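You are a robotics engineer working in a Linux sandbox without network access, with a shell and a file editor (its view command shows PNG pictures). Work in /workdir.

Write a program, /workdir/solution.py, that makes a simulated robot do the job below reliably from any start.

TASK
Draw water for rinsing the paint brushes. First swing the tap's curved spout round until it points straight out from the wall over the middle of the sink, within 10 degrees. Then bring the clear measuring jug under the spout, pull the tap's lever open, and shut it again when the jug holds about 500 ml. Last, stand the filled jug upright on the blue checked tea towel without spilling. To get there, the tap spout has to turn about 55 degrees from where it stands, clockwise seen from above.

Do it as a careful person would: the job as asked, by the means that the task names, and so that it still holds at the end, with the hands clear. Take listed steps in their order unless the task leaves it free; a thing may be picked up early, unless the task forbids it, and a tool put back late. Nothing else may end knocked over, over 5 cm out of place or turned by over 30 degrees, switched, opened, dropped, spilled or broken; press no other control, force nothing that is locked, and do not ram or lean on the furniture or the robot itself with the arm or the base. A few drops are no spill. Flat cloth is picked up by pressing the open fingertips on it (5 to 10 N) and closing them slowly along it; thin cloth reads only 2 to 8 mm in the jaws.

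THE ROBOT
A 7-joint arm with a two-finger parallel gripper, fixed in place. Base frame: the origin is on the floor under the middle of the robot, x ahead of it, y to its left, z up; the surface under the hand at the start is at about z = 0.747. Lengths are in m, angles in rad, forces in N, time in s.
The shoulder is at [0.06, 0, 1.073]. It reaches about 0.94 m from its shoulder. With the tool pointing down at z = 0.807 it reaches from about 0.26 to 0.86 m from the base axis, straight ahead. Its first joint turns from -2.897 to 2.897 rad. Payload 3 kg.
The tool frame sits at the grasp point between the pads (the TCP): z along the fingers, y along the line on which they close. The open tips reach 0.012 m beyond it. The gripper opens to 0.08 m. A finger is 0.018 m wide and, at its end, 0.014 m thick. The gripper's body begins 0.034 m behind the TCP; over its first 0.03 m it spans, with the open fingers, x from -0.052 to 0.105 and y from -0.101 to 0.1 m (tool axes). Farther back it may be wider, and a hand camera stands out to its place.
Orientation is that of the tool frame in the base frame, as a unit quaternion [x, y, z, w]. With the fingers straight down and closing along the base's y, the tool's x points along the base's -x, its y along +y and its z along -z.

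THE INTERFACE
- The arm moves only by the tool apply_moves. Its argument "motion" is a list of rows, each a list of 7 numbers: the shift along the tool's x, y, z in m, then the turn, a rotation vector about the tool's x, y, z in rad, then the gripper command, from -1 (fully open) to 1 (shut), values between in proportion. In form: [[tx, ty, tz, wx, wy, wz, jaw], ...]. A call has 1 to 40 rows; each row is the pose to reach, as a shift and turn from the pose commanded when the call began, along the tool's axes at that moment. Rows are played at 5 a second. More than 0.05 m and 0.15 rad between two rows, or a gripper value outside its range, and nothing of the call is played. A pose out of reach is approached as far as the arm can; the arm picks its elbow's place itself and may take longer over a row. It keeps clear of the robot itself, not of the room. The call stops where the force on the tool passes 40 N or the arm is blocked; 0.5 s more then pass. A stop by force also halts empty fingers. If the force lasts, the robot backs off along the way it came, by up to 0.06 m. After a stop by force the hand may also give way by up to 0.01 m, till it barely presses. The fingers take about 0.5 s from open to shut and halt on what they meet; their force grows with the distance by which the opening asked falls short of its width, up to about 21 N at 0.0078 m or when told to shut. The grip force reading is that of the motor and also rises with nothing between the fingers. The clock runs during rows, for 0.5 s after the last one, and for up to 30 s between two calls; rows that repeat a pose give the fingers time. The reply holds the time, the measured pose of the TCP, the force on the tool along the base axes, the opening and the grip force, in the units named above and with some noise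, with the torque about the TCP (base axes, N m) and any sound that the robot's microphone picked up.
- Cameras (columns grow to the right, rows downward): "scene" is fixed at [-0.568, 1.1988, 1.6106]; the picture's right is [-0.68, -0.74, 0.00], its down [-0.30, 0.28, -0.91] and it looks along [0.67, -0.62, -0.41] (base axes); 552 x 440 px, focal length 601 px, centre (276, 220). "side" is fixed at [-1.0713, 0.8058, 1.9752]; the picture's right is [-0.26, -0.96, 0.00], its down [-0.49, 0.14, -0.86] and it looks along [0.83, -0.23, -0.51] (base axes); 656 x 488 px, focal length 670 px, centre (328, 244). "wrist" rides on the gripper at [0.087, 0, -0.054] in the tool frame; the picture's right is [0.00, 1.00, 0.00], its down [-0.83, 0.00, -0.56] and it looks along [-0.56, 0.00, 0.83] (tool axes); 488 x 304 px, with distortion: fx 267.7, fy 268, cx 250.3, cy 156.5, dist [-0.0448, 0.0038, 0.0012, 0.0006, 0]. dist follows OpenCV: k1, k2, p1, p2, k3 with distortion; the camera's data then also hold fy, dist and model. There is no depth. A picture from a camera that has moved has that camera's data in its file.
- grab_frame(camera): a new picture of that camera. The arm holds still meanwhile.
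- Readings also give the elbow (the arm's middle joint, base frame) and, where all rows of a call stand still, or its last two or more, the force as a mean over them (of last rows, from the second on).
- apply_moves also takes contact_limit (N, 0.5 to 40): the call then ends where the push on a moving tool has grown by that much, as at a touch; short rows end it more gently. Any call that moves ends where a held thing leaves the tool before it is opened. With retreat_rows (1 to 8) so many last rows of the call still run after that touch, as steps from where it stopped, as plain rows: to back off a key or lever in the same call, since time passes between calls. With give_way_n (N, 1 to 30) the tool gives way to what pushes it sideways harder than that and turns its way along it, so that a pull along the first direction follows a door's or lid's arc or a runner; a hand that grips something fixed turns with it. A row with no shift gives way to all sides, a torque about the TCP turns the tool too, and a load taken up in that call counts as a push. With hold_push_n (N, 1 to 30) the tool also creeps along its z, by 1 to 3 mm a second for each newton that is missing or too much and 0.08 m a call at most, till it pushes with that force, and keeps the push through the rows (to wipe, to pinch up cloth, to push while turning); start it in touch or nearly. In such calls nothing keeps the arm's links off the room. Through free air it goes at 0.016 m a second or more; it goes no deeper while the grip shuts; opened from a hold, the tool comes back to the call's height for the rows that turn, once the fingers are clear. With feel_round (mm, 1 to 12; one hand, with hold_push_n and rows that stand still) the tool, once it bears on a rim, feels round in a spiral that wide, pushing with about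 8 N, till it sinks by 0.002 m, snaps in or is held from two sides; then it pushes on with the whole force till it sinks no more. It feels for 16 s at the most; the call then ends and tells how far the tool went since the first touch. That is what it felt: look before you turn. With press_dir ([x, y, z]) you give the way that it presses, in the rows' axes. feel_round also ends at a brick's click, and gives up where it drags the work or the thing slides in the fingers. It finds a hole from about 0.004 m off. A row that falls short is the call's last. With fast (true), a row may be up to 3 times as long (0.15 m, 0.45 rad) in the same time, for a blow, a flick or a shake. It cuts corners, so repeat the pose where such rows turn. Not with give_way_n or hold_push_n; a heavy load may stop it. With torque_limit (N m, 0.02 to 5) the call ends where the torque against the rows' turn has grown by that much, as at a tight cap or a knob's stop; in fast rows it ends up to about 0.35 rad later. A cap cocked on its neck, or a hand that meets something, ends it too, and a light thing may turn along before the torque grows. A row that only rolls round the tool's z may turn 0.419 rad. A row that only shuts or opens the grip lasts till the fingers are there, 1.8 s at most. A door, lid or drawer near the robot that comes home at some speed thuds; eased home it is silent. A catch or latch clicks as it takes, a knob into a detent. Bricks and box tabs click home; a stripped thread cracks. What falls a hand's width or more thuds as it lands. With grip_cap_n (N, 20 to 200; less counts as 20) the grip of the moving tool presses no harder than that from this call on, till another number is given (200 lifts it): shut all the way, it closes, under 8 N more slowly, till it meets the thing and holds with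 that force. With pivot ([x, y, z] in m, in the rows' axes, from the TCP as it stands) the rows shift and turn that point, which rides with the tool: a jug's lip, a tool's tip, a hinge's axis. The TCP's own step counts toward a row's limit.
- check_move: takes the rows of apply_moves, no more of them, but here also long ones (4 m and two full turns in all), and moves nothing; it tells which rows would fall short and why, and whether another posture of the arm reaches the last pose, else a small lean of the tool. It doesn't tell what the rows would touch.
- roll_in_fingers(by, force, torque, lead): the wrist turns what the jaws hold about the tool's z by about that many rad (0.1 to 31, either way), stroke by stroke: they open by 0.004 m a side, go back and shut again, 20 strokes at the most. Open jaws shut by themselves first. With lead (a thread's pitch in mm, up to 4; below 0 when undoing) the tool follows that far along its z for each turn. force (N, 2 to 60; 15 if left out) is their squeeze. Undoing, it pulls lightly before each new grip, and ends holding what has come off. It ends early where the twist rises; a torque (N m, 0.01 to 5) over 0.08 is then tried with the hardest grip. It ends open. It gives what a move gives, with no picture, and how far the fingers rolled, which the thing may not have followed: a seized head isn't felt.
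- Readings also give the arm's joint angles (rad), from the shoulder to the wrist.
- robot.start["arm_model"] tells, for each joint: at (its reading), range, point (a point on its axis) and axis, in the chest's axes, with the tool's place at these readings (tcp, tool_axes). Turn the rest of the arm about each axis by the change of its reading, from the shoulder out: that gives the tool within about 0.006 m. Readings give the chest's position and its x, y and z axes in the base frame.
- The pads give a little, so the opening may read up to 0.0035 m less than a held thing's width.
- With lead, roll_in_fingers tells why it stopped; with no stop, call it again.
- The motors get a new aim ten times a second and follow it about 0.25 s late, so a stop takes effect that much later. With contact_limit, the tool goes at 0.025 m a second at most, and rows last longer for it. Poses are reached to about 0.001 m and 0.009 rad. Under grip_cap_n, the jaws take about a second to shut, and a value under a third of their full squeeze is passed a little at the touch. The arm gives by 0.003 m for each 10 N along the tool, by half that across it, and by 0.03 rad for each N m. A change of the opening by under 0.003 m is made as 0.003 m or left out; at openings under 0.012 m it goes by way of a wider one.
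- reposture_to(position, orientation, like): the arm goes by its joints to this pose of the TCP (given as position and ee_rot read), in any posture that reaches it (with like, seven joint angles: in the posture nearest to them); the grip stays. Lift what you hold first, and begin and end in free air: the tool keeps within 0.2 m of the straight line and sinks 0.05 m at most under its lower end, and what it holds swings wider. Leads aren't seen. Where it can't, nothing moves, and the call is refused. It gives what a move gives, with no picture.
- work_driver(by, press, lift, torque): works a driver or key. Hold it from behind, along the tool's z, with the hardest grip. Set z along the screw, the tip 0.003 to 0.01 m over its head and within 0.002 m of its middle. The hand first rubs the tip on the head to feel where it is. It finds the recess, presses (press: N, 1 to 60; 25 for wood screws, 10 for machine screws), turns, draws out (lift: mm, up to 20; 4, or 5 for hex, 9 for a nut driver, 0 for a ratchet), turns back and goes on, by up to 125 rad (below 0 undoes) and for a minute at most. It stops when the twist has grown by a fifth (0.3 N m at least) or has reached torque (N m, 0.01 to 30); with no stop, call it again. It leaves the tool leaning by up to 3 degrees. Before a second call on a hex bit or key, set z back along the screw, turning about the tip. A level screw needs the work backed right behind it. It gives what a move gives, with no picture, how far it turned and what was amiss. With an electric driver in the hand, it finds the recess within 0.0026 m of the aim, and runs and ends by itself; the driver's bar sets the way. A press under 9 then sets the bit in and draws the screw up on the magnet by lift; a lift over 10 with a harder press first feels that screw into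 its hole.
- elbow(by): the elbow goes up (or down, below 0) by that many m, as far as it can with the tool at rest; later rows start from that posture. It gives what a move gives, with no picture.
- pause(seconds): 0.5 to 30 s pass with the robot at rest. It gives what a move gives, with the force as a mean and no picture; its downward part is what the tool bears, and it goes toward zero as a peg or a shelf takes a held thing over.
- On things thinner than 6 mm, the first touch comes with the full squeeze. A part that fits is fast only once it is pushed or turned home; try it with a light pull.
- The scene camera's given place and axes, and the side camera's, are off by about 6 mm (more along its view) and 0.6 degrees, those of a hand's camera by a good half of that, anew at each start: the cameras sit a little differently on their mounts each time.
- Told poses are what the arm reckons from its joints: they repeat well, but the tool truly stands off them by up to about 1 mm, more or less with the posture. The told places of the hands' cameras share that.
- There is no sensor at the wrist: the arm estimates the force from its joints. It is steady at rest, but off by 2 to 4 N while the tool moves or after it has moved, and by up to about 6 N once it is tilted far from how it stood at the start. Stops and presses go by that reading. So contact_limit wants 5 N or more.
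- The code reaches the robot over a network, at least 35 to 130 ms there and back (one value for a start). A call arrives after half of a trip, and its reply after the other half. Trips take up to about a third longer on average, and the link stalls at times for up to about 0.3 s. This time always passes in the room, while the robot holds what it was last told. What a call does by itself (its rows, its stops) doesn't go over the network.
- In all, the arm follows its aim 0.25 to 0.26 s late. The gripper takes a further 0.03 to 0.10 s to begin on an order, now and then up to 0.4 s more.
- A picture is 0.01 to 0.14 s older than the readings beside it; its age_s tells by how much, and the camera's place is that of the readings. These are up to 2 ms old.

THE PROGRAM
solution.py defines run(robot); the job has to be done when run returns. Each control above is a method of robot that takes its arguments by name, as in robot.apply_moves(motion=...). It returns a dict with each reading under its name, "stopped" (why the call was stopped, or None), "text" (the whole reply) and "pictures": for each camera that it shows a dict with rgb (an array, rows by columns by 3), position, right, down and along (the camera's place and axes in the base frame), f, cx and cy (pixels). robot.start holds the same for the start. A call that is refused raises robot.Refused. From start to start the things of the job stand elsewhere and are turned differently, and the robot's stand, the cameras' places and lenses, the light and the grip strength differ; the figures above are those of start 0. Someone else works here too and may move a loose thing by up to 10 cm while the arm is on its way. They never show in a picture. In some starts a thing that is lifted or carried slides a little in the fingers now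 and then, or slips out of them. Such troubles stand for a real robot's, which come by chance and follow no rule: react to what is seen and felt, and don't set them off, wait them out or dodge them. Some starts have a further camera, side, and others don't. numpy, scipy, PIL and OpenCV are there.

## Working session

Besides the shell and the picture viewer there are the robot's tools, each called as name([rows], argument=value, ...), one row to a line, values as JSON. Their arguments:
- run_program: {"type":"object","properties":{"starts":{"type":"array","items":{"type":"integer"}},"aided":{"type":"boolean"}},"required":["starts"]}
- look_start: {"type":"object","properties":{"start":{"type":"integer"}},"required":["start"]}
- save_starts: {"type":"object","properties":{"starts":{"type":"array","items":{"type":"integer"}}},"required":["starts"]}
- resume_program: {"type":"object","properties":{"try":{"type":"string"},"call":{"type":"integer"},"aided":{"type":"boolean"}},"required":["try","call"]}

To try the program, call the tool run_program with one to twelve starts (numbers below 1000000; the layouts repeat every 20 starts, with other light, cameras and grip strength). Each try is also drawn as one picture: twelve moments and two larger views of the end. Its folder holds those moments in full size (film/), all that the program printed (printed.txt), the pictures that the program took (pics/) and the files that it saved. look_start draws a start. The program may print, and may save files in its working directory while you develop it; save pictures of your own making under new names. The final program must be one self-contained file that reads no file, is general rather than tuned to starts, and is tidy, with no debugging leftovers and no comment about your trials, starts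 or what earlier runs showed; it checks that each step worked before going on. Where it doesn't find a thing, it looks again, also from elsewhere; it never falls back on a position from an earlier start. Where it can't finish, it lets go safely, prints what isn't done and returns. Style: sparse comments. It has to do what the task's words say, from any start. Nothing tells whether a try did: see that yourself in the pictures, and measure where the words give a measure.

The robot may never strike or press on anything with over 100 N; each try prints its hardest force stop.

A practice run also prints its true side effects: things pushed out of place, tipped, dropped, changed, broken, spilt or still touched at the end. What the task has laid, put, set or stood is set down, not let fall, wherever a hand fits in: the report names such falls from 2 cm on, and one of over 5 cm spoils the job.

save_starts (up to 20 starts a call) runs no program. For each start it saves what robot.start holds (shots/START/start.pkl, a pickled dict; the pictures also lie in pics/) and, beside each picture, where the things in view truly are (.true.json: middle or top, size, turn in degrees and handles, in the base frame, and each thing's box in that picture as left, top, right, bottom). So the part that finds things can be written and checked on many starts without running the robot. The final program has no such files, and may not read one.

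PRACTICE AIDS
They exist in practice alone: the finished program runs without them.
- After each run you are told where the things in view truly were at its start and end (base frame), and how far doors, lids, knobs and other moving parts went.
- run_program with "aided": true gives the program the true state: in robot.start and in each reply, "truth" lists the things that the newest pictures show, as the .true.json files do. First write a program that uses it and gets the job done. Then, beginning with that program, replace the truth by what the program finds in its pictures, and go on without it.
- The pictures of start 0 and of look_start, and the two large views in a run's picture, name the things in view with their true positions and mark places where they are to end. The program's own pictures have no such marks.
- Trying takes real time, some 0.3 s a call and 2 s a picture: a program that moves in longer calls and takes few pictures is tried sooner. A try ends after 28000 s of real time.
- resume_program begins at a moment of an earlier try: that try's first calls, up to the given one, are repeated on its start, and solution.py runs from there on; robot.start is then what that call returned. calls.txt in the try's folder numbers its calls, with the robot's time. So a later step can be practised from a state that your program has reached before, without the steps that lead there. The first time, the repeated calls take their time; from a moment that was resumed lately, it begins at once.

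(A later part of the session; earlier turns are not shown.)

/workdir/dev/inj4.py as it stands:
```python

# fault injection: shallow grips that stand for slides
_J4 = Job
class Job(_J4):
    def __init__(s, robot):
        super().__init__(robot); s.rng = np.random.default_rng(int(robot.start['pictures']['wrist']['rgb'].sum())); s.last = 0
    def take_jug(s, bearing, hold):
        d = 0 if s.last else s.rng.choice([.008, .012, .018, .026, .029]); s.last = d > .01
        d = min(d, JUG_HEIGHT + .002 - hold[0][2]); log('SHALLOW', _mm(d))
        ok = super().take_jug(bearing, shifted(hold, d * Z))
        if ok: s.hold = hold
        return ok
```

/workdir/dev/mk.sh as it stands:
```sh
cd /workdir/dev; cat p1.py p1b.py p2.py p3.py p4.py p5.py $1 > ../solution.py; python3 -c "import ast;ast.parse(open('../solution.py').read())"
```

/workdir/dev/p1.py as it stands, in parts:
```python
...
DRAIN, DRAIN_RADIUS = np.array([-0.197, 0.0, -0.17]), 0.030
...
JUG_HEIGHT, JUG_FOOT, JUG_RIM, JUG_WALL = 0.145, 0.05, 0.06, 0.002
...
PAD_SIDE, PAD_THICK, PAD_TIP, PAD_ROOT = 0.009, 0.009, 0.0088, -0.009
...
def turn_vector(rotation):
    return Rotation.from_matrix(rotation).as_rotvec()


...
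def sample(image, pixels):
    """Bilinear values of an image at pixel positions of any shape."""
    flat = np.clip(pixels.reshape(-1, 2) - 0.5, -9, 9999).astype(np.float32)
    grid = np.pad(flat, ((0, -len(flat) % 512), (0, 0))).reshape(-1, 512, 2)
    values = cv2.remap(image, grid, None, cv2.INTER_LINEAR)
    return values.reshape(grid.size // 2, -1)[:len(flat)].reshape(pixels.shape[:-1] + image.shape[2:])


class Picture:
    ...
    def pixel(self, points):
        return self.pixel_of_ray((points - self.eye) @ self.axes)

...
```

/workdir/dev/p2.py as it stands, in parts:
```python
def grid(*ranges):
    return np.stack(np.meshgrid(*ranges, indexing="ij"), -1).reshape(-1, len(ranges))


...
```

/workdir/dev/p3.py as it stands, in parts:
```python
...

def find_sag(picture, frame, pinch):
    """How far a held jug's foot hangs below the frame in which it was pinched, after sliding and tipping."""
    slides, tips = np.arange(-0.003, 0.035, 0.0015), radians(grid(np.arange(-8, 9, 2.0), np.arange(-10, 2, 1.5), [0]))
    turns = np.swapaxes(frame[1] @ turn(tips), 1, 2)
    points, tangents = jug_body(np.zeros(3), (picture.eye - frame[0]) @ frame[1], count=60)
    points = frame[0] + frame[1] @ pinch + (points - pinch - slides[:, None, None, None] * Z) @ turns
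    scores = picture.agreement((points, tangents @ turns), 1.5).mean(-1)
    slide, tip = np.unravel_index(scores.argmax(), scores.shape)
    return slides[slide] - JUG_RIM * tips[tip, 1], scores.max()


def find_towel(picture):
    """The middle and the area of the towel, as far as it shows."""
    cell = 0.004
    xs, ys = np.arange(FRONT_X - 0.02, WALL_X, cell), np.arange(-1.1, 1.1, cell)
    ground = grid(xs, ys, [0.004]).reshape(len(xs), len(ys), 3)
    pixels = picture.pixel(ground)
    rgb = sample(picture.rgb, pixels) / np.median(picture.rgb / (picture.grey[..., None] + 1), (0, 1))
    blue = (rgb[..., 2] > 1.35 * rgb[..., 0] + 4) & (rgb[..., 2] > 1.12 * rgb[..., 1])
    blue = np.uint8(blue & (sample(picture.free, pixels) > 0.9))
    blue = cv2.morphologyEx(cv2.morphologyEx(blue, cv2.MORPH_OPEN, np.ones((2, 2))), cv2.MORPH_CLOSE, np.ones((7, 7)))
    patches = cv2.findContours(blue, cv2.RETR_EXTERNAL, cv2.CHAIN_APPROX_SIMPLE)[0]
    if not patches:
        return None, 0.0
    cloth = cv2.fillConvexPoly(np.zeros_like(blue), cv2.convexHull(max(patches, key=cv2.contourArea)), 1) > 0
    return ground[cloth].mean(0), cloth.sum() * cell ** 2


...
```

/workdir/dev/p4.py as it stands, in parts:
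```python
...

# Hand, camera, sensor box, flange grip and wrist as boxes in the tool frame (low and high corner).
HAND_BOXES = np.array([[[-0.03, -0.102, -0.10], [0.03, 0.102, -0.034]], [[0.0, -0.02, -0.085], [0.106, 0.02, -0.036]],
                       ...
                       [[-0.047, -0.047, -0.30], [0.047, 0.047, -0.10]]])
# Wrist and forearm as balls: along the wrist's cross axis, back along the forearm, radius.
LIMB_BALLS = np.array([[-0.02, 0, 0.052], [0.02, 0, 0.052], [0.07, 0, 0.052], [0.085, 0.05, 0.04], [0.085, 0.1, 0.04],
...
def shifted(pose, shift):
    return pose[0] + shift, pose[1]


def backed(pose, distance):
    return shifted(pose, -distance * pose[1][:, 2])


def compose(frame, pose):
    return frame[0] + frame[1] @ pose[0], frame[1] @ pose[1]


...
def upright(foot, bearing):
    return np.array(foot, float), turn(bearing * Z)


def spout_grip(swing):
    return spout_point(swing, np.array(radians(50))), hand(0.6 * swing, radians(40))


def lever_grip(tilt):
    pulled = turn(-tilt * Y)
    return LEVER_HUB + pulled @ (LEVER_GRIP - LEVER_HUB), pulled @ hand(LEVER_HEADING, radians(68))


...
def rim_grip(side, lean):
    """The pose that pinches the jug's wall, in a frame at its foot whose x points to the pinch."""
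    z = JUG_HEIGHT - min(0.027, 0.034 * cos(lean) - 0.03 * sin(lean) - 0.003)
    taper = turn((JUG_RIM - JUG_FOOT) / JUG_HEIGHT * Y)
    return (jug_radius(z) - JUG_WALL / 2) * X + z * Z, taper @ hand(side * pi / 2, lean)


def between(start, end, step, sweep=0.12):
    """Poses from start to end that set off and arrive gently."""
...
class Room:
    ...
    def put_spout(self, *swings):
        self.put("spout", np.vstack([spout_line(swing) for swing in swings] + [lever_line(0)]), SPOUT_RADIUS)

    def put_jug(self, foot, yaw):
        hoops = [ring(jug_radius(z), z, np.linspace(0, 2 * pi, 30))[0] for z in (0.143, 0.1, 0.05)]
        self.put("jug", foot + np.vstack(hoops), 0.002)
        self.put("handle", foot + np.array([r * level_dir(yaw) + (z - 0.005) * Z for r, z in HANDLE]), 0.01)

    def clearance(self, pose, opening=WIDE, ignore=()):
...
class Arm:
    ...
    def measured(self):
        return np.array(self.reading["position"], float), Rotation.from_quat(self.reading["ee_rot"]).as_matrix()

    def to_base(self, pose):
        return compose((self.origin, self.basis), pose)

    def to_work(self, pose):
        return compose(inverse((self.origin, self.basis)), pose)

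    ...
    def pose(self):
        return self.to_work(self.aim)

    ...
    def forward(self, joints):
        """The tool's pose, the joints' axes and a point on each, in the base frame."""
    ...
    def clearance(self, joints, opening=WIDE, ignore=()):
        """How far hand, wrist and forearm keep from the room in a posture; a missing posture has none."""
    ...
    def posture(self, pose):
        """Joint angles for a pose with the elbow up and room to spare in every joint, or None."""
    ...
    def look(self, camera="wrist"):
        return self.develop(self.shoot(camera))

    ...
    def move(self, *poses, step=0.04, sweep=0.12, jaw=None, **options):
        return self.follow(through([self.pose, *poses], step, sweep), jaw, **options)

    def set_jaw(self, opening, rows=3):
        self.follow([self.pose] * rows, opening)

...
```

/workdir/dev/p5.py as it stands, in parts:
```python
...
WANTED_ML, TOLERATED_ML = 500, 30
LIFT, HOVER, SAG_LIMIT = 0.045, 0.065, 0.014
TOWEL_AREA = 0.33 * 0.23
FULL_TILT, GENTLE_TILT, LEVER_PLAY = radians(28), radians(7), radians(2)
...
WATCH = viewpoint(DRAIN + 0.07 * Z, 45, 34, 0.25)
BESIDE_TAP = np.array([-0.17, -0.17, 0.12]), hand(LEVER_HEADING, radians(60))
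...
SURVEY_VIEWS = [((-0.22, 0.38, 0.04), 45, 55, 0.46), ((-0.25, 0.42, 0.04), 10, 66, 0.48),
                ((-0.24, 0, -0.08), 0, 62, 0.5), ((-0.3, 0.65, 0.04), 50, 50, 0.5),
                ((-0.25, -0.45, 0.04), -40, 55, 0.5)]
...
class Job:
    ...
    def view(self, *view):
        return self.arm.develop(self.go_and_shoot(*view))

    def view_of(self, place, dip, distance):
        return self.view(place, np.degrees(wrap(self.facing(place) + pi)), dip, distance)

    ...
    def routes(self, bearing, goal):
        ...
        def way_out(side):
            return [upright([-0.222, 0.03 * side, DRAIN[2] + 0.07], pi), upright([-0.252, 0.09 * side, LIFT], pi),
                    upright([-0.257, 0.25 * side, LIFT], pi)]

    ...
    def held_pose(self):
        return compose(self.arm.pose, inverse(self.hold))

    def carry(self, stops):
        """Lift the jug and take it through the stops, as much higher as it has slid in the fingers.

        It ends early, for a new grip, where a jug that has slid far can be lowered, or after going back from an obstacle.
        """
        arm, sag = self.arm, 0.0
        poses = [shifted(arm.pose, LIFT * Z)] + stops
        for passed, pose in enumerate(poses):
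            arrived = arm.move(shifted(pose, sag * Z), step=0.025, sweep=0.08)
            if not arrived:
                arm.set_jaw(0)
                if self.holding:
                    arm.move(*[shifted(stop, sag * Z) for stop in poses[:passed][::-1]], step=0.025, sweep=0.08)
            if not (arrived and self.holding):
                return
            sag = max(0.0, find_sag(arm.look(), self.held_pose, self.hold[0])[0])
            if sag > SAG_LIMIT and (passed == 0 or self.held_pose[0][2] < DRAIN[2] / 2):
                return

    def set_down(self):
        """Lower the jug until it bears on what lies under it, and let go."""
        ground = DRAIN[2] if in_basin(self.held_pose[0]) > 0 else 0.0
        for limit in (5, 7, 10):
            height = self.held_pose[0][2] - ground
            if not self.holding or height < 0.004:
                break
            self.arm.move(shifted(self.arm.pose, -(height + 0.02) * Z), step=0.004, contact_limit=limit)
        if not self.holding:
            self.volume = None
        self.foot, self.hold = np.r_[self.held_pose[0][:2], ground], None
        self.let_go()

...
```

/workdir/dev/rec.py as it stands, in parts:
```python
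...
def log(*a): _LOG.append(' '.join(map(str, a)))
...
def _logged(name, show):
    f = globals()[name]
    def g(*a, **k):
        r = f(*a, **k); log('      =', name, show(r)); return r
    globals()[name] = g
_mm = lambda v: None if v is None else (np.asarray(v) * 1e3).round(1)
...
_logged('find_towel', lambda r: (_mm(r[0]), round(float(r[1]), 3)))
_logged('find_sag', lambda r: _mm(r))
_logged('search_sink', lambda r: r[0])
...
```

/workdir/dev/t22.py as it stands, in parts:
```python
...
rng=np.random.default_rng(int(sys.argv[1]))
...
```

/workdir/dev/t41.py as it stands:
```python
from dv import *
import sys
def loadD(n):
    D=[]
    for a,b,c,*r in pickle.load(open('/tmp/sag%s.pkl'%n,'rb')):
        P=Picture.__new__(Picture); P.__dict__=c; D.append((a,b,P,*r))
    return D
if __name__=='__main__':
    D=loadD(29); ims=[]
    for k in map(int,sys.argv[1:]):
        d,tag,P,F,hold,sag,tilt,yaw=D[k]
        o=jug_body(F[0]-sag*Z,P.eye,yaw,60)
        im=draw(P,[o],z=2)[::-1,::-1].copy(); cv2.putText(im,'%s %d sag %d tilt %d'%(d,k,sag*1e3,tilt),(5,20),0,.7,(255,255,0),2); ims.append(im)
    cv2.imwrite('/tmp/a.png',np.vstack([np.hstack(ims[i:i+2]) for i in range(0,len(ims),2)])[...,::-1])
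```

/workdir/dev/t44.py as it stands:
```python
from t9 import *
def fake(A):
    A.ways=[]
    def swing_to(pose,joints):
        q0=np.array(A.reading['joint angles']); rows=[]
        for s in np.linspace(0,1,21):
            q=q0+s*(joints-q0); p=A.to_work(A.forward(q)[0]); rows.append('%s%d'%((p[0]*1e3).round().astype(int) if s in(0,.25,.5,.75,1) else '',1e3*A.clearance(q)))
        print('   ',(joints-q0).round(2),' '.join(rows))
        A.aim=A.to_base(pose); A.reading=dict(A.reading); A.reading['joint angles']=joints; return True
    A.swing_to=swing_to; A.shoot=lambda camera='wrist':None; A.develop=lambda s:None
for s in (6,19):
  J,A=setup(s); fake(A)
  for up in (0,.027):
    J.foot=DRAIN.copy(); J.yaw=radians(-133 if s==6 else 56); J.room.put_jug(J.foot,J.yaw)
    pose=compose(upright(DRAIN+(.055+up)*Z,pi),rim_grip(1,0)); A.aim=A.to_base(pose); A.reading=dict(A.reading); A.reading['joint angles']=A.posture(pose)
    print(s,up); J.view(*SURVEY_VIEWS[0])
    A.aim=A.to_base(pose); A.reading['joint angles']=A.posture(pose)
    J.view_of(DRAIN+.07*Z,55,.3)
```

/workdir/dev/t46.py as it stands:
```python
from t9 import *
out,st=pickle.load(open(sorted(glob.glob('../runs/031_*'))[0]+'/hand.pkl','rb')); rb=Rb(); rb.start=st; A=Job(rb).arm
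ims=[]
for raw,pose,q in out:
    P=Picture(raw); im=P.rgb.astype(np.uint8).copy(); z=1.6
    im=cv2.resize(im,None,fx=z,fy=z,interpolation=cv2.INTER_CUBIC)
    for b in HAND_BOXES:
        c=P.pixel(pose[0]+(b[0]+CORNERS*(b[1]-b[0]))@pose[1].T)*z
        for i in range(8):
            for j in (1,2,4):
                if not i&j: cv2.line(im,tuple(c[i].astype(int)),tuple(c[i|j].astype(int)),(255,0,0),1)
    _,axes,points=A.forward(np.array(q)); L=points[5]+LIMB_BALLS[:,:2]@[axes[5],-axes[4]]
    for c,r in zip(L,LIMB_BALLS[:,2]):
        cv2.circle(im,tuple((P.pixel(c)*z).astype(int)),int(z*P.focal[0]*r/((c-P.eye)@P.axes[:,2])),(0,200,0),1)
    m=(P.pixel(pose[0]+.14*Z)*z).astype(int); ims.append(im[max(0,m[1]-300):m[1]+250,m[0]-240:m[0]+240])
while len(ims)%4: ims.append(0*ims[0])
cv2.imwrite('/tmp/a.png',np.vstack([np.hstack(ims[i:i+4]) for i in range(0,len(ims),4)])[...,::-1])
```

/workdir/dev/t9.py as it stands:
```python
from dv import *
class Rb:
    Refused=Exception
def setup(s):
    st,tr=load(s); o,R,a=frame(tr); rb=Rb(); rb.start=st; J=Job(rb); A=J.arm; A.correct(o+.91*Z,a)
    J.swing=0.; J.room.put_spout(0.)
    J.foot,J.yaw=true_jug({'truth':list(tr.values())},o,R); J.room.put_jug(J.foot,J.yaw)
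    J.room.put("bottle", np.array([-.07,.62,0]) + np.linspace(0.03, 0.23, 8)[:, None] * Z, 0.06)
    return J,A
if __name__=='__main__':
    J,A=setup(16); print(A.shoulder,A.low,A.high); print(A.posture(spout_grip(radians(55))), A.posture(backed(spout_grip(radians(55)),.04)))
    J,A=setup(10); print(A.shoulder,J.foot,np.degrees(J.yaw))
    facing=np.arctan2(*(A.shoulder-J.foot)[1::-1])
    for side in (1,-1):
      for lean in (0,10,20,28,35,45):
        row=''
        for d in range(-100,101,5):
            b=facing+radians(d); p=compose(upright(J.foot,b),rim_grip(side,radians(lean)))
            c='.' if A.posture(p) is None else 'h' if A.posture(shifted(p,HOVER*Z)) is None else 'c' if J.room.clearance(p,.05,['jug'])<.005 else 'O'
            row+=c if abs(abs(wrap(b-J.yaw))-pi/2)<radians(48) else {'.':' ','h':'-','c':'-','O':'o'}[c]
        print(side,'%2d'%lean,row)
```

View /tmp/a.png

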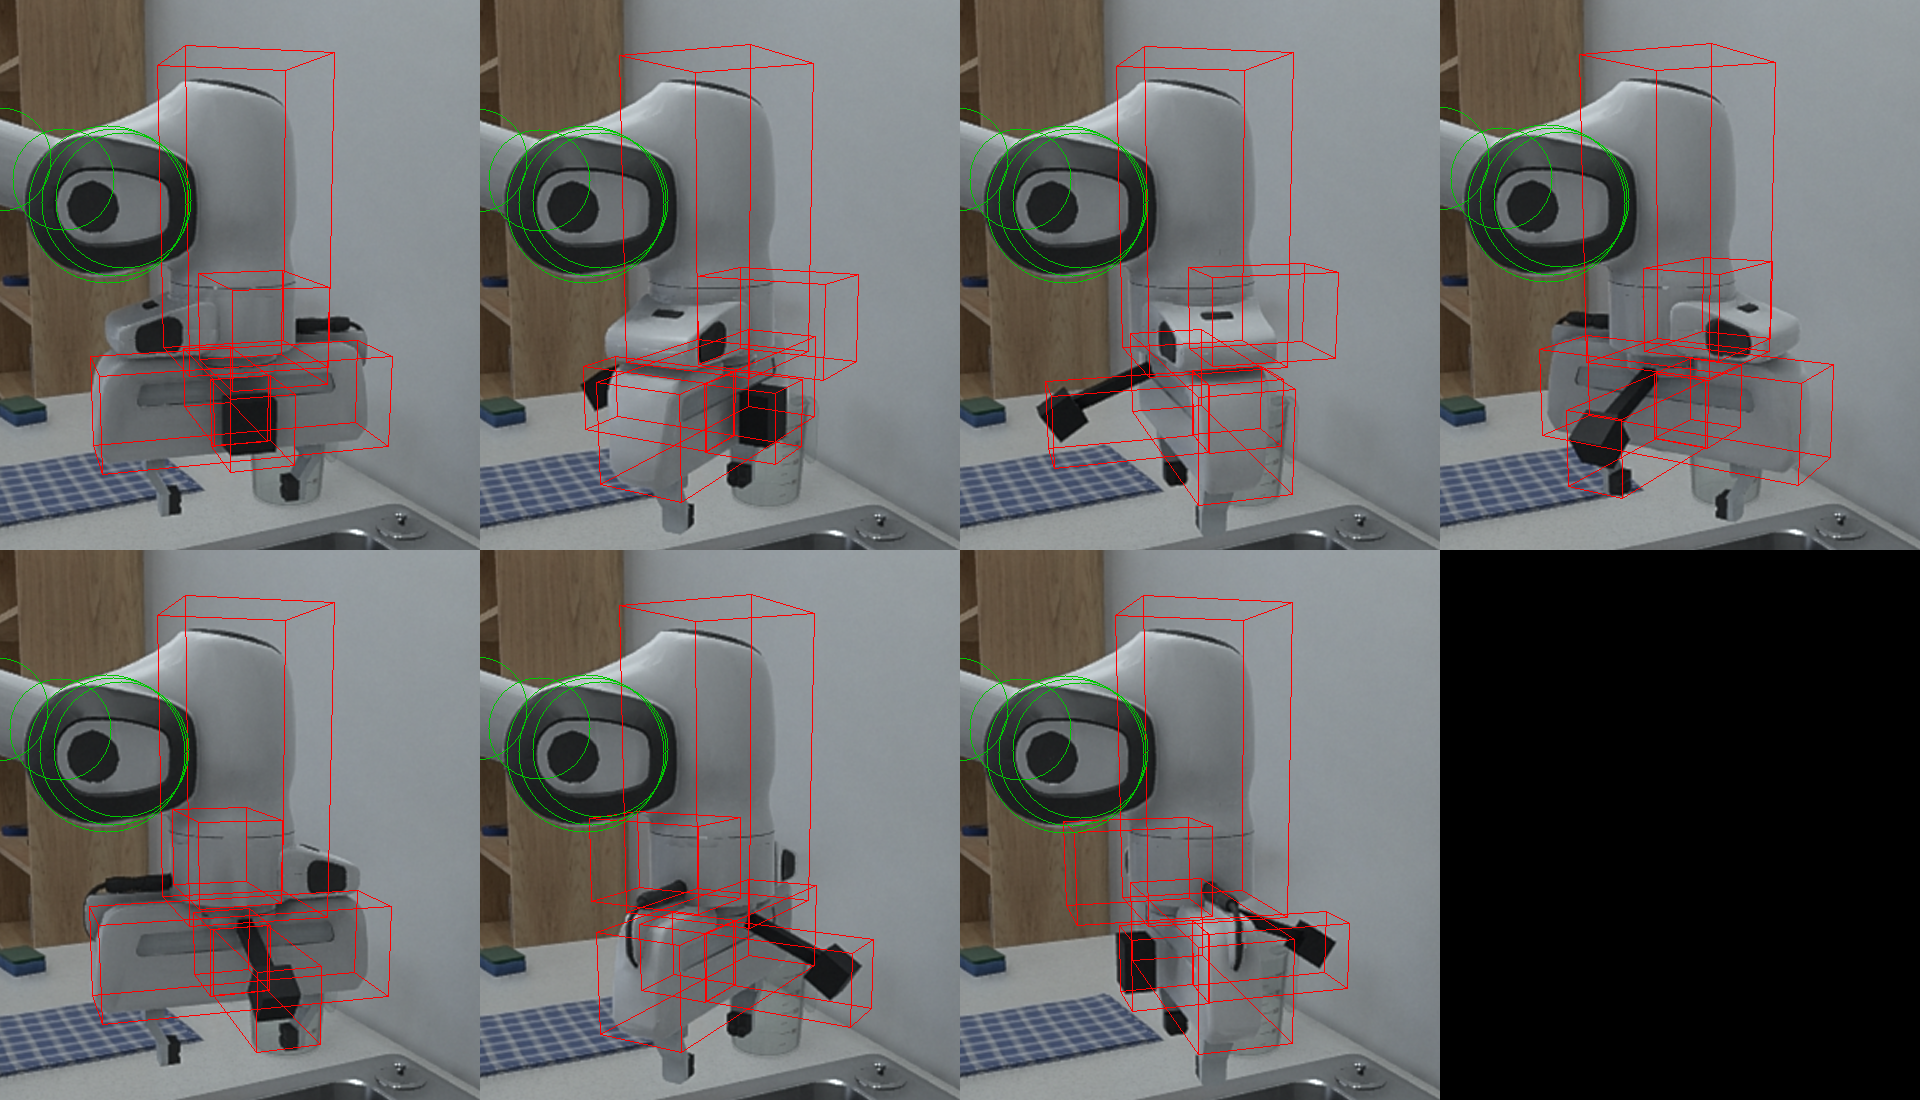

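```bash
cd /workdir/dev; python3 - <<'E'
p=open('p4.py').read()
old=p[p.index('# Hand, camera, sensor'):p.index('# Wrist and forearm as balls')]
new='''# Hand, camera, sensor box, flange grip, cable and wrist as boxes in the tool frame (low and high corner).
HAND_BOXES = np.array([
    [[-0.03, -0.102, -0.10], [0.03, 0.102, -0.034]], [[0.0, -0.02, -0.085], [0.106, 0.02, -0.036]],
    [[-0.054, -0.022, -0.085], [0.0, 0.022, -0.036]], [[-0.034, -0.092, -0.145], [0.034, 0.0, -0.10]],
    [[-0.01, 0.0, -0.125], [0.01, 0.102, -0.10]], [[-0.047, -0.047, -0.30], [0.047, 0.047, -0.10]]])
'''
open('p4.py','w').write(p.replace(old,new))
E
python3 t46.py; cat > t47.py <<'E'
from t9 import *
J,A=setup(6); J.foot=DRAIN.copy(); J.yaw=pi/2; J.room.put_jug(J.foot,J.yaw)
held=(.005,['jug','handle'])
def c(poses,*h): return [round(1e3*min(A.clearance(A.posture(p),*h) for p in between(a,b,.008,.04))) for a,b in zip(poses,poses[1:])]
for w0 in ([-.222,.03],[-.235,.05],[-.235,.06],[-.24,.07],[-.245,.08]):
  for side in (-1,1):
   for lean in (0,10):
    row=[]
    for b in (-45,-25,0,25,45):
        hold=rim_grip(side,radians(lean))
        st=[upright(DRAIN,pi+radians(b)),upright(DRAIN+LIFT*Z,pi+radians(b)),upright([*w0,-.1],pi),upright([-.252,.09,LIFT],pi),upright([-.257,.25,LIFT],pi)]
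        try: row.append(c([compose(s,hold) for s in st],*held))
        except OverflowError: row.append(None)
    print(w0,side,lean,*row)
print('lever',c([WATCH,BESIDE_TAP,backed(lever_grip(0),.05)],.04), c([backed(lever_grip(FULL_TILT),.04),BESIDE_TAP],.04))
for sw in (55,30,0): J.room.put_spout(radians(sw)); print('spout',sw,c([backed(spout_grip(radians(sw)),.08),spout_grip(radians(sw))],.08))
E
python3 t47.py
```

```text
[-0.222, 0.03] -1 0 [19, 19, 8, 53] [20, 21, 8, 53] [21, 22, 8, 53] [20, 20, 8, 53] [19, 17, 8, 53]
[-0.222, 0.03] -1 10 [19, 19, 5, 39] [20, 21, 5, 39] [21, 22, 5, 39] [20, 20, 5, 39] [19, 17, 5, 39]
[-0.222, 0.03] 1 0 None [20, 21, 23, 53] [21, 22, 23, 53] [20, 20, 23, 53] [19, 17, 23, 53]
[-0.222, 0.03] 1 10 None None None None None
[-0.235, 0.05] -1 0 [19, 19, 25, 53] [20, 21, 25, 53] [21, 22, 25, 53] [20, 20, 25, 53] [19, 17, 25, 53]
[-0.235, 0.05] -1 10 [19, 19, 15, 39] [20, 21, 15, 39] [21, 22, 15, 39] [20, 21, 15, 39] [19, 17, 15, 39]
[-0.235, 0.05] 1 0 None [20, 21, 34, 53] [21, 22, 34, 53] [20, 20, 34, 53] [19, 17, 34, 53]
[-0.235, 0.05] 1 10 None None None None None
[-0.235, 0.06] -1 0 [19, 19, 31, 53] [20, 21, 31, 53] [21, 22, 31, 53] [20, 20, 31, 53] [19, 16, 31, 53]
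[-0.235, 0.06] -1 10 [19, 19, 16, 39] [20, 21, 16, 39] [21, 22, 16, 39] [20, 20, 16, 39] [19, 16, 16, 39]
[-0.235, 0.06] 1 0 None [20, 21, 38, 53] [21, 22, 38, 53] [20, 20, 38, 53] [19, 16, 38, 53]
[-0.235, 0.06] 1 10 None None None None None
[-0.24, 0.07] -1 0 [19, 19, 39, 53] [20, 21, 39, 53] [21, 22, 39, 53] [20, 20, 39, 53] [19, 15, 39, 53]
[-0.24, 0.07] -1 10 [19, 19, 23, 39] [20, 21, 23, 39] [21, 22, 23, 39] [20, 20, 23, 39] [19, 15, 23, 39]
[-0.24, 0.07] 1 0 None [20, 21, 44, 53] [21, 22, 44, 53] [20, 20, 44, 53] [19, 15, 44, 53]
[-0.24, 0.07] 1 10 None None None None None
[-0.245, 0.08] -1 0 [19, 19, 45, 53] [20, 21, 45, 53] [21, 22, 45, 53] [20, 20, 45, 53] [19, 15, 45, 53]
[-0.245, 0.08] -1 10 [19, 19, 29, 39] [20, 21, 29, 39] [21, 22, 29, 39] [20, 20, 29, 39] [19, 15, 29, 39]
[-0.245, 0.08] 1 0 None [20, 21, 45, 53] [21, 22, 45, 53] [20, 20, 45, 53] [19, 15, 45, 53]
[-0.245, 0.08] 1 10 None None None None None
lever [27, 21] [34]
spout 55 [-11]
spout 30 [-11]
spout 0 [-11]
```

View /tmp/a.png

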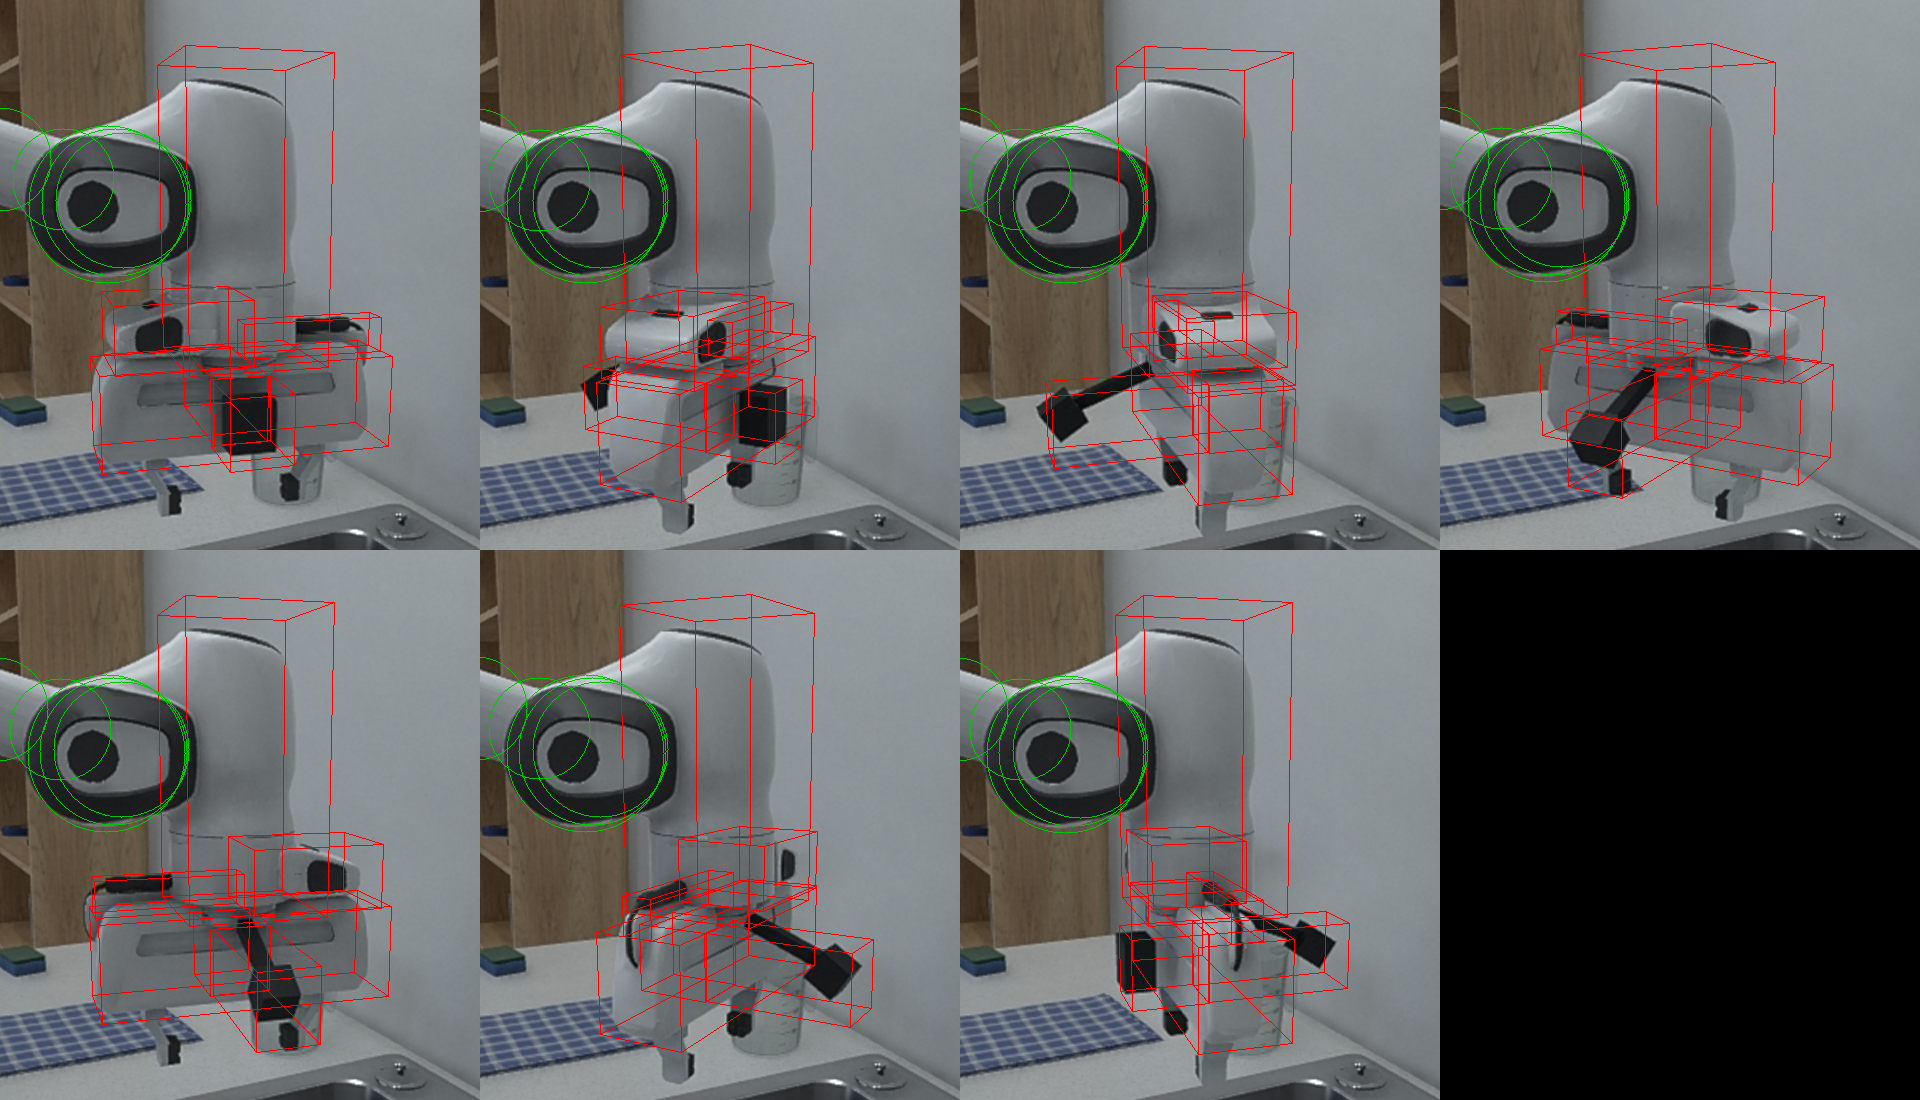

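```bash
cd /workdir/dev; python3 - <<'E'
p=open('p3.py').read()
old=p[p.index('def find_sag('):p.index('def find_towel(')]
new='''def pad_is_veiled(picture, pose):
    """Whether the jug's wall greys the pad inside it, as it does only while the pinch is deep."""
    face = grid([PAD_SIDE], np.linspace(0.0035, 0.009, 8), np.linspace(-0.007, 0.007, 12))
    pads = pose[0] + np.array([face, face * [1, -1, 1]]) @ pose[1].T
    shades = np.median(sample(picture.grey, picture.pixel(pads)), axis=1)
    return shades.max() > 1.22 * shades.min()


'''
open('p3.py','w').write(p.replace(old,new))
p=open('p5.py').read()
old=p[p.index('    def carry(self, stops):'):p.index('    def set_down(self):')]
new='''    def pinched_deep(self):
        return pad_is_veiled(self.arm.look(), self.arm.to_work(self.arm.measured()))

    def carry(self, stops):
        """Lift the jug and take it through the stops; where the way is blocked, take it back."""
        arm, deep = self.arm, self.pinched_deep()
        poses = [shifted(arm.pose, LIFT * Z)] + stops
        for passed in range(len(poses)):
            arrived = arm.move(poses[passed], step=0.025, sweep=0.08)
            if not arrived:
                arm.set_jaw(0)
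                if self.holding:
                    arm.move(*poses[:passed][::-1], step=0.025, sweep=0.08)
            if not (arrived and self.holding):
                return
            # A jug that has slid is put down for a new grip if it is still low, else carried that much higher.
            if deep and not self.pinched_deep():
                if passed == 0 or self.held_pose[0][2] < DRAIN[2] / 2:
                    return
                deep, poses = False, [shifted(pose, SLIDE * Z) for pose in poses]

'''
p=p.replace(old,new).replace("LIFT, HOVER, SAG_LIMIT = 0.045, 0.065, 0.014","LIFT, HOVER, SLIDE = 0.045, 0.065, 0.022")
p=p.replace("upright([-0.222, 0.03 * side, DRAIN[2] + 0.07], pi)","upright([-0.24, 0.07 * side, DRAIN[2] + 0.07], pi)")
open('p5.py','w').write(p)
p=open('rec.py').read()
p=p.replace("_logged('find_sag', lambda r: _mm(r))","_logged('pad_is_veiled', lambda r: r)")
open('rec.py','w').write(p)
open('inj4.py','w').write('''
# fault injection: shallow grips that stand for slides, noticed at a random stop
_J4 = Job
class Job(_J4):
    def __init__(s, robot):
        super().__init__(robot); s.rng = np.random.default_rng(int(robot.start['pictures']['wrist']['rgb'].sum())); s.last = 0
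    def take_jug(s, bearing, hold):
        d = 0 if s.last else s.rng.choice([.02, .026]); s.last = d > .01
        d = min(d, JUG_HEIGHT - hold[0][2]); s.blind = s.rng.choice([1, 1, 2, 3]) if d else 0; log('SHALLOW', _mm(d), s.blind)
        ok = super().take_jug(bearing, shifted(hold, d * Z))
        if ok: s.hold = hold
        return ok
    def pinched_deep(s):
        r = super().pinched_deep(); s.blind -= 1
        return r or s.blind >= 0
''')
E
cat > t48.py <<'E'
from t41 import *
D=loadD(29)
print([(round(r[5]*1e3),bool(pad_is_veiled(r[2],compose(r[3],r[4])))) for r in D if (r[5]<.0155)!=pad_is_veiled(r[2],compose(r[3],r[4]))],len(D))
E
python3 t48.py; (for k in 0 1 2 3; do python3 t22.py $k $(seq $k 4 19) > /tmp/c$k.txt & done; wait; cat /tmp/c?.txt)
```

```text
[(13, False)] 142
0 2 | sink 4 4 4 3 3 2 3 S19,0s,3 3 S19,0s,3 3 2 2 A2 | towel 2 2 2 watch 46
4 2 | sink 4 4 3 2 A2 2 3 3 S19,0s,4 4 2 5 S19,0s,3 3 | towel 2 2 2 watch 46
8 S13,1s,2 | sink 4 4 S27,0s,4 4 4 S19,0s,4 3 2 4 2 2 2 S13,0s,4 2 | towel 2 2 2 watch 46
12 2 | sink 4 4 3 3 S13,0s,4 S19,0s,3 S19,0s,3 2 A2 4 3 2 3 S19,0s,2 | towel 2 2 2 watch 46
16 2 | sink 4 4 S19,0s,2 4 3 4 S19,0s,3 S27,0s,2 3 3 3 2 S25,0s,4 4 | towel 2 2 2 watch 46
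1 2 | sink 4 4 S25,0s,4 S19,0s,3 S19,0s,3 4 3 2 S13,0s,4 S19,0s,2 3 S19,0s,2 3 2 | towel 2 2 2 watch 46
5 2 | sink 4 4 3 4 S25,0s,2 S19,0s,4 3 S27,0s,2 4 S13,0s,3 3 S19,0s,3 3 4 | towel 2 2 2 watch 46
9 2 | sink 4 5 3 4 4 A2 3 2 4 A2 2 2 3 2 | towel 2 2 2 watch 46
13 2 | sink 4 4 S19,0s,3 2 S25,0s,4 S19,0s,3 3 S19,0s,3 A2 3 S27,0s,2 4 3 2 | towel 2 2 2 watch 46
17 2 | sink 4 4 3 3 3 A2 4 S19,0s,3 4 3 2 2 3 3 | towel 2 2 2 watch 46
2 2 | sink 4 4 S27,0s,3 2 4 3 4 S19,0s,2 3 4 4 S19,0s,3 3 2 | towel 2 2 2 watch 46
6 2 | sink 4 4 4 4 3 2 4 4 S19,0s,4 4 3 4 4 3 | towel 2 2 2 watch 46
10 S19,1s,2 | sink 4 4 S25,0s,4 2 4 4 S19,0s,4 2 3 2 4 2 S25,0s,3 2 | towel 2 2 2 watch 46
14 2 | sink 4 4 4 3 3 2 4 S19,0s,3 4 S19,0s,3 3 3 2 4 | towel 2 2 2 watch 46
18 2 | sink 4 4 4 2 3 3 3 S19,0s,3 3 2 3 S19,0s,3 3 2 | towel 2 2 2 watch 46
3 2 | sink 4 4 3 2 S19,0s,4 3 S25,0s,3 3 S25,0s,4 S19,0s,3 A2 4 4 2 | towel 2 2 2 watch 46
7 2 | sink 4 4 S13,0s,4 S19,0s,3 S27,0s,4 3 4 S25,0s,2 3 4 4 3 3 A2 | towel 2 2 2 watch 46
11 2 | sink 4 4 4 2 4 S13,0s,3 S19,0s,4 S19,0s,3 S19,0s,4 4 S19,0s,4 2 2 2 | towel 2 2 2 watch 46
15 2 | sink 4 4 S25,0s,4 3 S25,0s,4 3 4 2 3 5 S25,0s,4 S19,0s,3 2 2 | towel 2 2 2 watch 46
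19 2 | sink 4 4 4 S27,0s,5 S19,0s,4 S19,0s,2 4 S19,0s,3 4 3 A2 S25,0s,4 3 4 | towel 2 2 2 watch 46
```

```bash
cd /workdir/dev; cat > t49.py <<'E'
from t9 import *
exec(open('t44.py').read().split('for s in (6,19)')[0].split('\n',1)[1])
J,A=setup(19); fake(A)
J.foot=np.array([-.30,0,-.17]); J.yaw=radians(100); J.room.put_jug(J.foot,J.yaw)
q=np.array([-0.705, 1.614, 1.667, 2.278, -1.602, 1.644, -3.643]); A.aim=A.forward(q)[0]; A.reading=dict(A.reading); A.reading['joint angles']=q
def ik(q,goal):
    for _ in range(60):
        (now,f),ax,pts=A.forward(q); miss=np.r_[goal[0]-now,.3*turn_vector(goal[1]@f.T)]
        Jm=np.hstack([np.cross(ax,now-pts),.3*ax]).T; q=np.clip(q+.5*Jm.T@np.linalg.solve(Jm@Jm.T+1e-4*np.eye(6),miss),A.low,A.high)
    return q
def follow(poses,jaw=None,**k):
    q=A.reading['joint angles']
    for p in poses: q=ik(q,A.to_base(p))
    A.reading['joint angles']=q; A.aim=A.forward(q)[0]; print('follow',A.pose[0].round(3),q.round(2)); return True
A.follow=follow
follow([shifted(A.pose,.055*Z)])
J.view_of(J.foot+.07*Z,55,.3)
print('after a shallow set-down')
for side in (-1,1):
    J.foot=DRAIN.copy(); J.room.put_jug(J.foot,J.yaw)
    pose=compose(upright(DRAIN+.082*Z,pi),rim_grip(side,0)); A.aim=A.to_base(pose); A.reading['joint angles']=A.posture(pose)
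    J.view(*SURVEY_VIEWS[0])
E
python3 t49.py; sh mk.sh "rec.py inj4.py"
```

```text
follow [-0.275  0.018  0.049] [-0.69  1.57  1.78  2.25 -1.5   1.71 -3.64]
follow [-0.425  0.018  0.129] [-0.99  1.63  2.09  2.6  -1.21  1.86 -3.57]
follow [-0.505  0.018  0.329] [-0.94  1.43  2.58  2.3  -0.74  2.1  -3.54]
    [ 1.6  -2.21 -2.58 -0.23  0.73 -0.32  5.26] [-505   18  329]221 188 174 167 163 [-467  134  160]122 88 52 34 25 [-458  105   96]41 63 94 92 104 [-431   57  217]132 154 157 169 216 [-505   18  429]267
    [ 0.08  0.45  0.    0.54  0.01 -0.94 -1.3 ] [-505   18  429]267 248 229 211 192 [-439   18  354]172 153 137 122 110 [-395   22  269]101 97 95 97 102 [-374   29  180]108 112 113 114 98 [-376   38   93]81
after a shallow set-down
    [-0.03 -0.32  0.    0.39  0.01 -0.07 -0.04] [-254    0   30]18 18 17 16 16 [-283   -1   33]17 20 23 27 32 [-313   -1   34]37 38 32 26 20 [-344   -1   33]18 17 15 15 15 [-374    0   30]14
    [ 0.56 -0.03  0.   -0.89 -0.01  0.98  1.36] [-374    0   30]14 27 42 55 42 [-324   59  103]35 32 33 38 46 [-301  127  186]56 66 77 89 103 [-309  196  275]117 134 151 169 188 [-345  255  364]208
    [-0.03 -0.32  0.    0.39  0.01 -0.07 -0.04] [-254    0   30]18 24 30 35 35 [-283   -1   33]34 34 35 37 39 [-313   -1   34]42 38 32 26 20 [-344   -1   33]18 17 15 15 15 [-374    0   30]14
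    [ 0.56 -0.03  0.   -0.89 -0.01  0.98 -1.78] [-374    0   30]14 27 42 58 68 [-324   59  103]75 80 84 89 92 [-301  127  186]100 104 98 98 104 [-309  196  275]116 133 152 173 191 [-345  255  364]208
```

run_program(starts=[119,42,46,47,48,50], aided=true)

```text
start 119: the program ran to its end; ended at 235 s after 169 calls; force stops 0; side effects: none; picture: runs/032_start119/film.png
truly, at the start (base frame, m): tap spout middle [0.67, 0.438, 1.182], turned to 55.0 degrees (shut 0.0, open 60.0); measuring jug middle [0.372, 0.743, 0.982], turned 126.0 degrees; tea towel middle [0.021, 0.655, 0.913], its own corners [[0.22, 0.692, 0.911], [0.215, 0.694, 0.913], [0.211, 0.689, 0.914], [0.208, 0.686, 0.916]], 26% lying open
truly, at the end (base frame, m): tap spout middle [0.602, 0.459, 1.182], turned to 0.8 degrees (shut 0.0, open 60.0); measuring jug middle [0.01, 0.667, 0.986], turned 149.0 degrees; tea towel middle [0.021, 0.655, 0.913], its own corners [[0.22, 0.692, 0.911], [0.215, 0.694, 0.913], [0.211, 0.689, 0.914], [0.208, 0.686, 0.916]], 26% lying open; spray bottle trigger middle [0.194, 0.878, 1.135], turned to -0.0 degrees (shut 0.0, open 20.0); spray bottle middle [0.168, 0.904, 1.045], turned 135.0 degrees
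truly, parts that move: tap spout turns from 0 (shut) to 60 (open) degrees: 55 at the start, 0.8 to 55 on the way, 0.8 at the end; tap lever turns from 0 (shut) to 40 (open) degrees: -0 at the start, -0 to 28.6 on the way, -0 at the end; spray bottle trigger turns from 0 (shut) to 20 (open) degrees: -0 at the start, -0 to -0 on the way, -0 at the end
Done: the jug stands on the towel with 492 ml, the spout is 1 degrees off straight.

start 42: the program ran to its end; ended at 254 s after 184 calls; force stops 0; side effects: none; picture: runs/032_start42/film.png
truly, at the start (base frame, m): tap spout middle [0.67, 0.438, 1.182], turned to 55.0 degrees (shut 0.0, open 60.0); measuring jug middle [0.315, 0.687, 0.982], turned -167.0 degrees; tea towel middle [0.021, 0.655, 0.913], its own corners [[0.22, 0.692, 0.911], [0.215, 0.694, 0.913], [0.211, 0.689, 0.914], [0.208, 0.686, 0.916]], 26% lying open
truly, at the end (base frame, m): tap spout middle [0.602, 0.459, 1.182], turned to 0.6 degrees (shut 0.0, open 60.0); measuring jug middle [0.007, 0.652, 0.986], turned -143.0 degrees; tea towel middle [0.021, 0.655, 0.913], its own corners [[0.22, 0.692, 0.911], [0.215, 0.694, 0.913], [0.211, 0.689, 0.914], [0.208, 0.686, 0.916]], 26% lying open; spray bottle trigger middle [0.194, 0.878, 1.135], turned to -0.0 degrees (shut 0.0, open 20.0); spray bottle middle [0.168, 0.904, 1.045], turned 135.0 degrees
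truly, parts that move: tap spout turns from 0 (shut) to 60 (open) degrees: 55 at the start, 0.6 to 55 on the way, 0.6 at the end; tap lever turns from 0 (shut) to 40 (open) degrees: -0 at the start, -0 to 28 on the way, -0 at the end; spray bottle trigger turns from 0 (shut) to 20 (open) degrees: -0 at the start, -0 to -0 on the way, -0 at the end
Done: the jug stands on the towel with 502 ml, the spout is 1 degrees off straight.

start 46: the program ran to its end; ended at 192 s after 138 calls; force stops 0; side effects: none; picture: runs/032_start46/film.png
truly, at the start (base frame, m): tap spout middle [0.705, 0.403, 1.182], turned to 55.0 degrees (shut 0.0, open 60.0); measuring jug middle [0.225, 0.508, 0.982], turned -62.0 degrees; tea towel middle [0.056, 0.62, 0.913], its own corners [[0.255, 0.657, 0.911], [0.25, 0.659, 0.913], [0.247, 0.654, 0.914], [0.243, 0.65, 0.916]], 26% lying open
truly, at the end (base frame, m): tap spout middle [0.637, 0.424, 1.182], turned to 0.6 degrees (shut 0.0, open 60.0); measuring jug middle [0.066, 0.616, 0.986], turned -46.0 degrees; tea towel middle [0.056, 0.62, 0.913], its own corners [[0.255, 0.657, 0.911], [0.25, 0.659, 0.913], [0.247, 0.654, 0.914], [0.243, 0.65, 0.916]], 26% lying open; spray bottle trigger middle [0.23, 0.842, 1.135], turned to -0.0 degrees (shut 0.0, open 20.0); spray bottle middle [0.204, 0.868, 1.045], turned 135.0 degrees
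truly, parts that move: tap spout turns from 0 (shut) to 60 (open) degrees: 55 at the start, 0.6 to 55 on the way, 0.6 at the end; tap lever turns from 0 (shut) to 40 (open) degrees: -0 at the start, -0 to 27.9 on the way, -0 at the end; spray bottle trigger turns from 0 (shut) to 20 (open) degrees: -0 at the start, -0 to -0 on the way, -0 at the end
Done: the jug stands on the towel with 507 ml, the spout is 1 degrees off straight.

start 47: the program ran to its end; ended at 187 s after 135 calls; force stops 0; side effects: none; picture: runs/032_start47/film.png
truly, at the start (base frame, m): tap spout middle [0.733, -0.214, 1.182], turned to 55.0 degrees (shut 0.0, open 60.0); measuring jug middle [0.505, 0.232, 0.982], turned 107.0 degrees; tea towel middle [0.428, 0.398, 0.913], its own corners [[0.595, 0.284, 0.911], [0.593, 0.289, 0.913], [0.586, 0.288, 0.914], [0.582, 0.288, 0.916]], 26% lying open
truly, at the end (base frame, m): tap spout middle [0.7, -0.15, 1.182], turned to 0.2 degrees (shut 0.0, open 60.0); measuring jug middle [0.425, 0.415, 0.986], turned 126.0 degrees; tea towel middle [0.428, 0.398, 0.913], its own corners [[0.595, 0.284, 0.911], [0.593, 0.289, 0.913], [0.586, 0.288, 0.914], [0.582, 0.288, 0.916]], 26% lying open; spray bottle trigger middle [0.708, 0.433, 1.135], turned to -0.0 degrees (shut 0.0, open 20.0); spray bottle middle [0.708, 0.47, 1.045], turned 90.0 degrees
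truly, parts that move: tap spout turns from 0 (shut) to 60 (open) degrees: 55 at the start, 0.2 to 55 on the way, 0.2 at the end; tap lever turns from 0 (shut) to 40 (open) degrees: -0 at the start, -0 to 28.1 on the way, -0 at the end; spray bottle trigger turns from 0 (shut) to 20 (open) degrees: -0 at the start, -0 to -0 on the way, -0 at the end
Done: the jug stands on the towel with 480 ml, the spout is 0 degrees off straight.

start 48: the program ran to its end; ended at 284 s after 202 calls; force stops 0; side effects: none; picture: runs/032_start48/film.png
truly, at the start (base frame, m): tap spout middle [0.67, 0.509, 1.182], turned to 55.0 degrees (shut 0.0, open 60.0); measuring jug middle [0.389, 0.814, 0.982], turned -12.0 degrees; tea towel middle [0.021, 0.726, 0.913], its own corners [[0.22, 0.763, 0.911], [0.215, 0.765, 0.913], [0.211, 0.76, 0.914], [0.208, 0.756, 0.916]], 26% lying open
truly, at the end (base frame, m): tap spout middle [0.602, 0.53, 1.182], turned to 0.4 degrees (shut 0.0, open 60.0); measuring jug middle [0.032, 0.742, 0.986], turned 38.0 degrees; tea towel middle [0.021, 0.726, 0.913], its own corners [[0.22, 0.763, 0.911], [0.215, 0.765, 0.913], [0.211, 0.76, 0.914], [0.208, 0.756, 0.916]], 26% lying open; spray bottle trigger middle [0.194, 0.948, 1.135], turned to -0.0 degrees (shut 0.0, open 20.0); spray bottle middle [0.168, 0.974, 1.045], turned 135.0 degrees
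truly, parts that move: tap spout turns from 0 (shut) to 60 (open) degrees: 55 at the start, 0.4 to 55 on the way, 0.4 at the end; tap lever turns from 0 (shut) to 40 (open) degrees: -0 at the start, -0 to 28.1 on the way, -0 at the end; spray bottle trigger turns from 0 (shut) to 20 (open) degrees: -0 at the start, -0 to -0 on the way, -0 at the end
Done: the jug stands on the towel with 502 ml, the spout is 1 degrees off straight.

start 50: the program ran to its end; ended at 254 s after 188 calls; force stops 0; side effects: none; picture: runs/032_start50/film.png
truly, at the start (base frame, m): tap spout middle [0.634, 0.473, 1.182], turned to 55.0 degrees (shut 0.0, open 60.0); measuring jug middle [0.329, 0.808, 0.982], turned -159.0 degrees; tea towel middle [-0.014, 0.69, 0.913], its own corners [[0.184, 0.728, 0.911], [0.18, 0.73, 0.913], [0.176, 0.724, 0.914], [0.172, 0.721, 0.916]], 26% lying open
truly, at the end (base frame, m): tap spout middle [0.566, 0.495, 1.182], turned to 0.4 degrees (shut 0.0, open 60.0); measuring jug middle [-0.03, 0.696, 0.986], turned -163.0 degrees; tea towel middle [-0.014, 0.69, 0.913], its own corners [[0.184, 0.728, 0.911], [0.18, 0.73, 0.913], [0.176, 0.724, 0.914], [0.172, 0.721, 0.916]], 26% lying open; spray bottle trigger middle [0.159, 0.913, 1.135], turned to -0.0 degrees (shut 0.0, open 20.0); spray bottle middle [0.133, 0.939, 1.045], turned 135.0 degrees
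truly, parts that move: tap spout turns from 0 (shut) to 60 (open) degrees: 55 at the start, 0.4 to 55 on the way, 0.4 at the end; tap lever turns from 0 (shut) to 40 (open) degrees: -0 at the start, -0 to 27.5 on the way, -0 at the end; spray bottle trigger turns from 0 (shut) to 20 (open) degrees: -0 at the start, -0 to -0 on the way, -0 at the end
Done: the jug stands on the towel with 500 ml, the spout is 0 degrees off straight.
```

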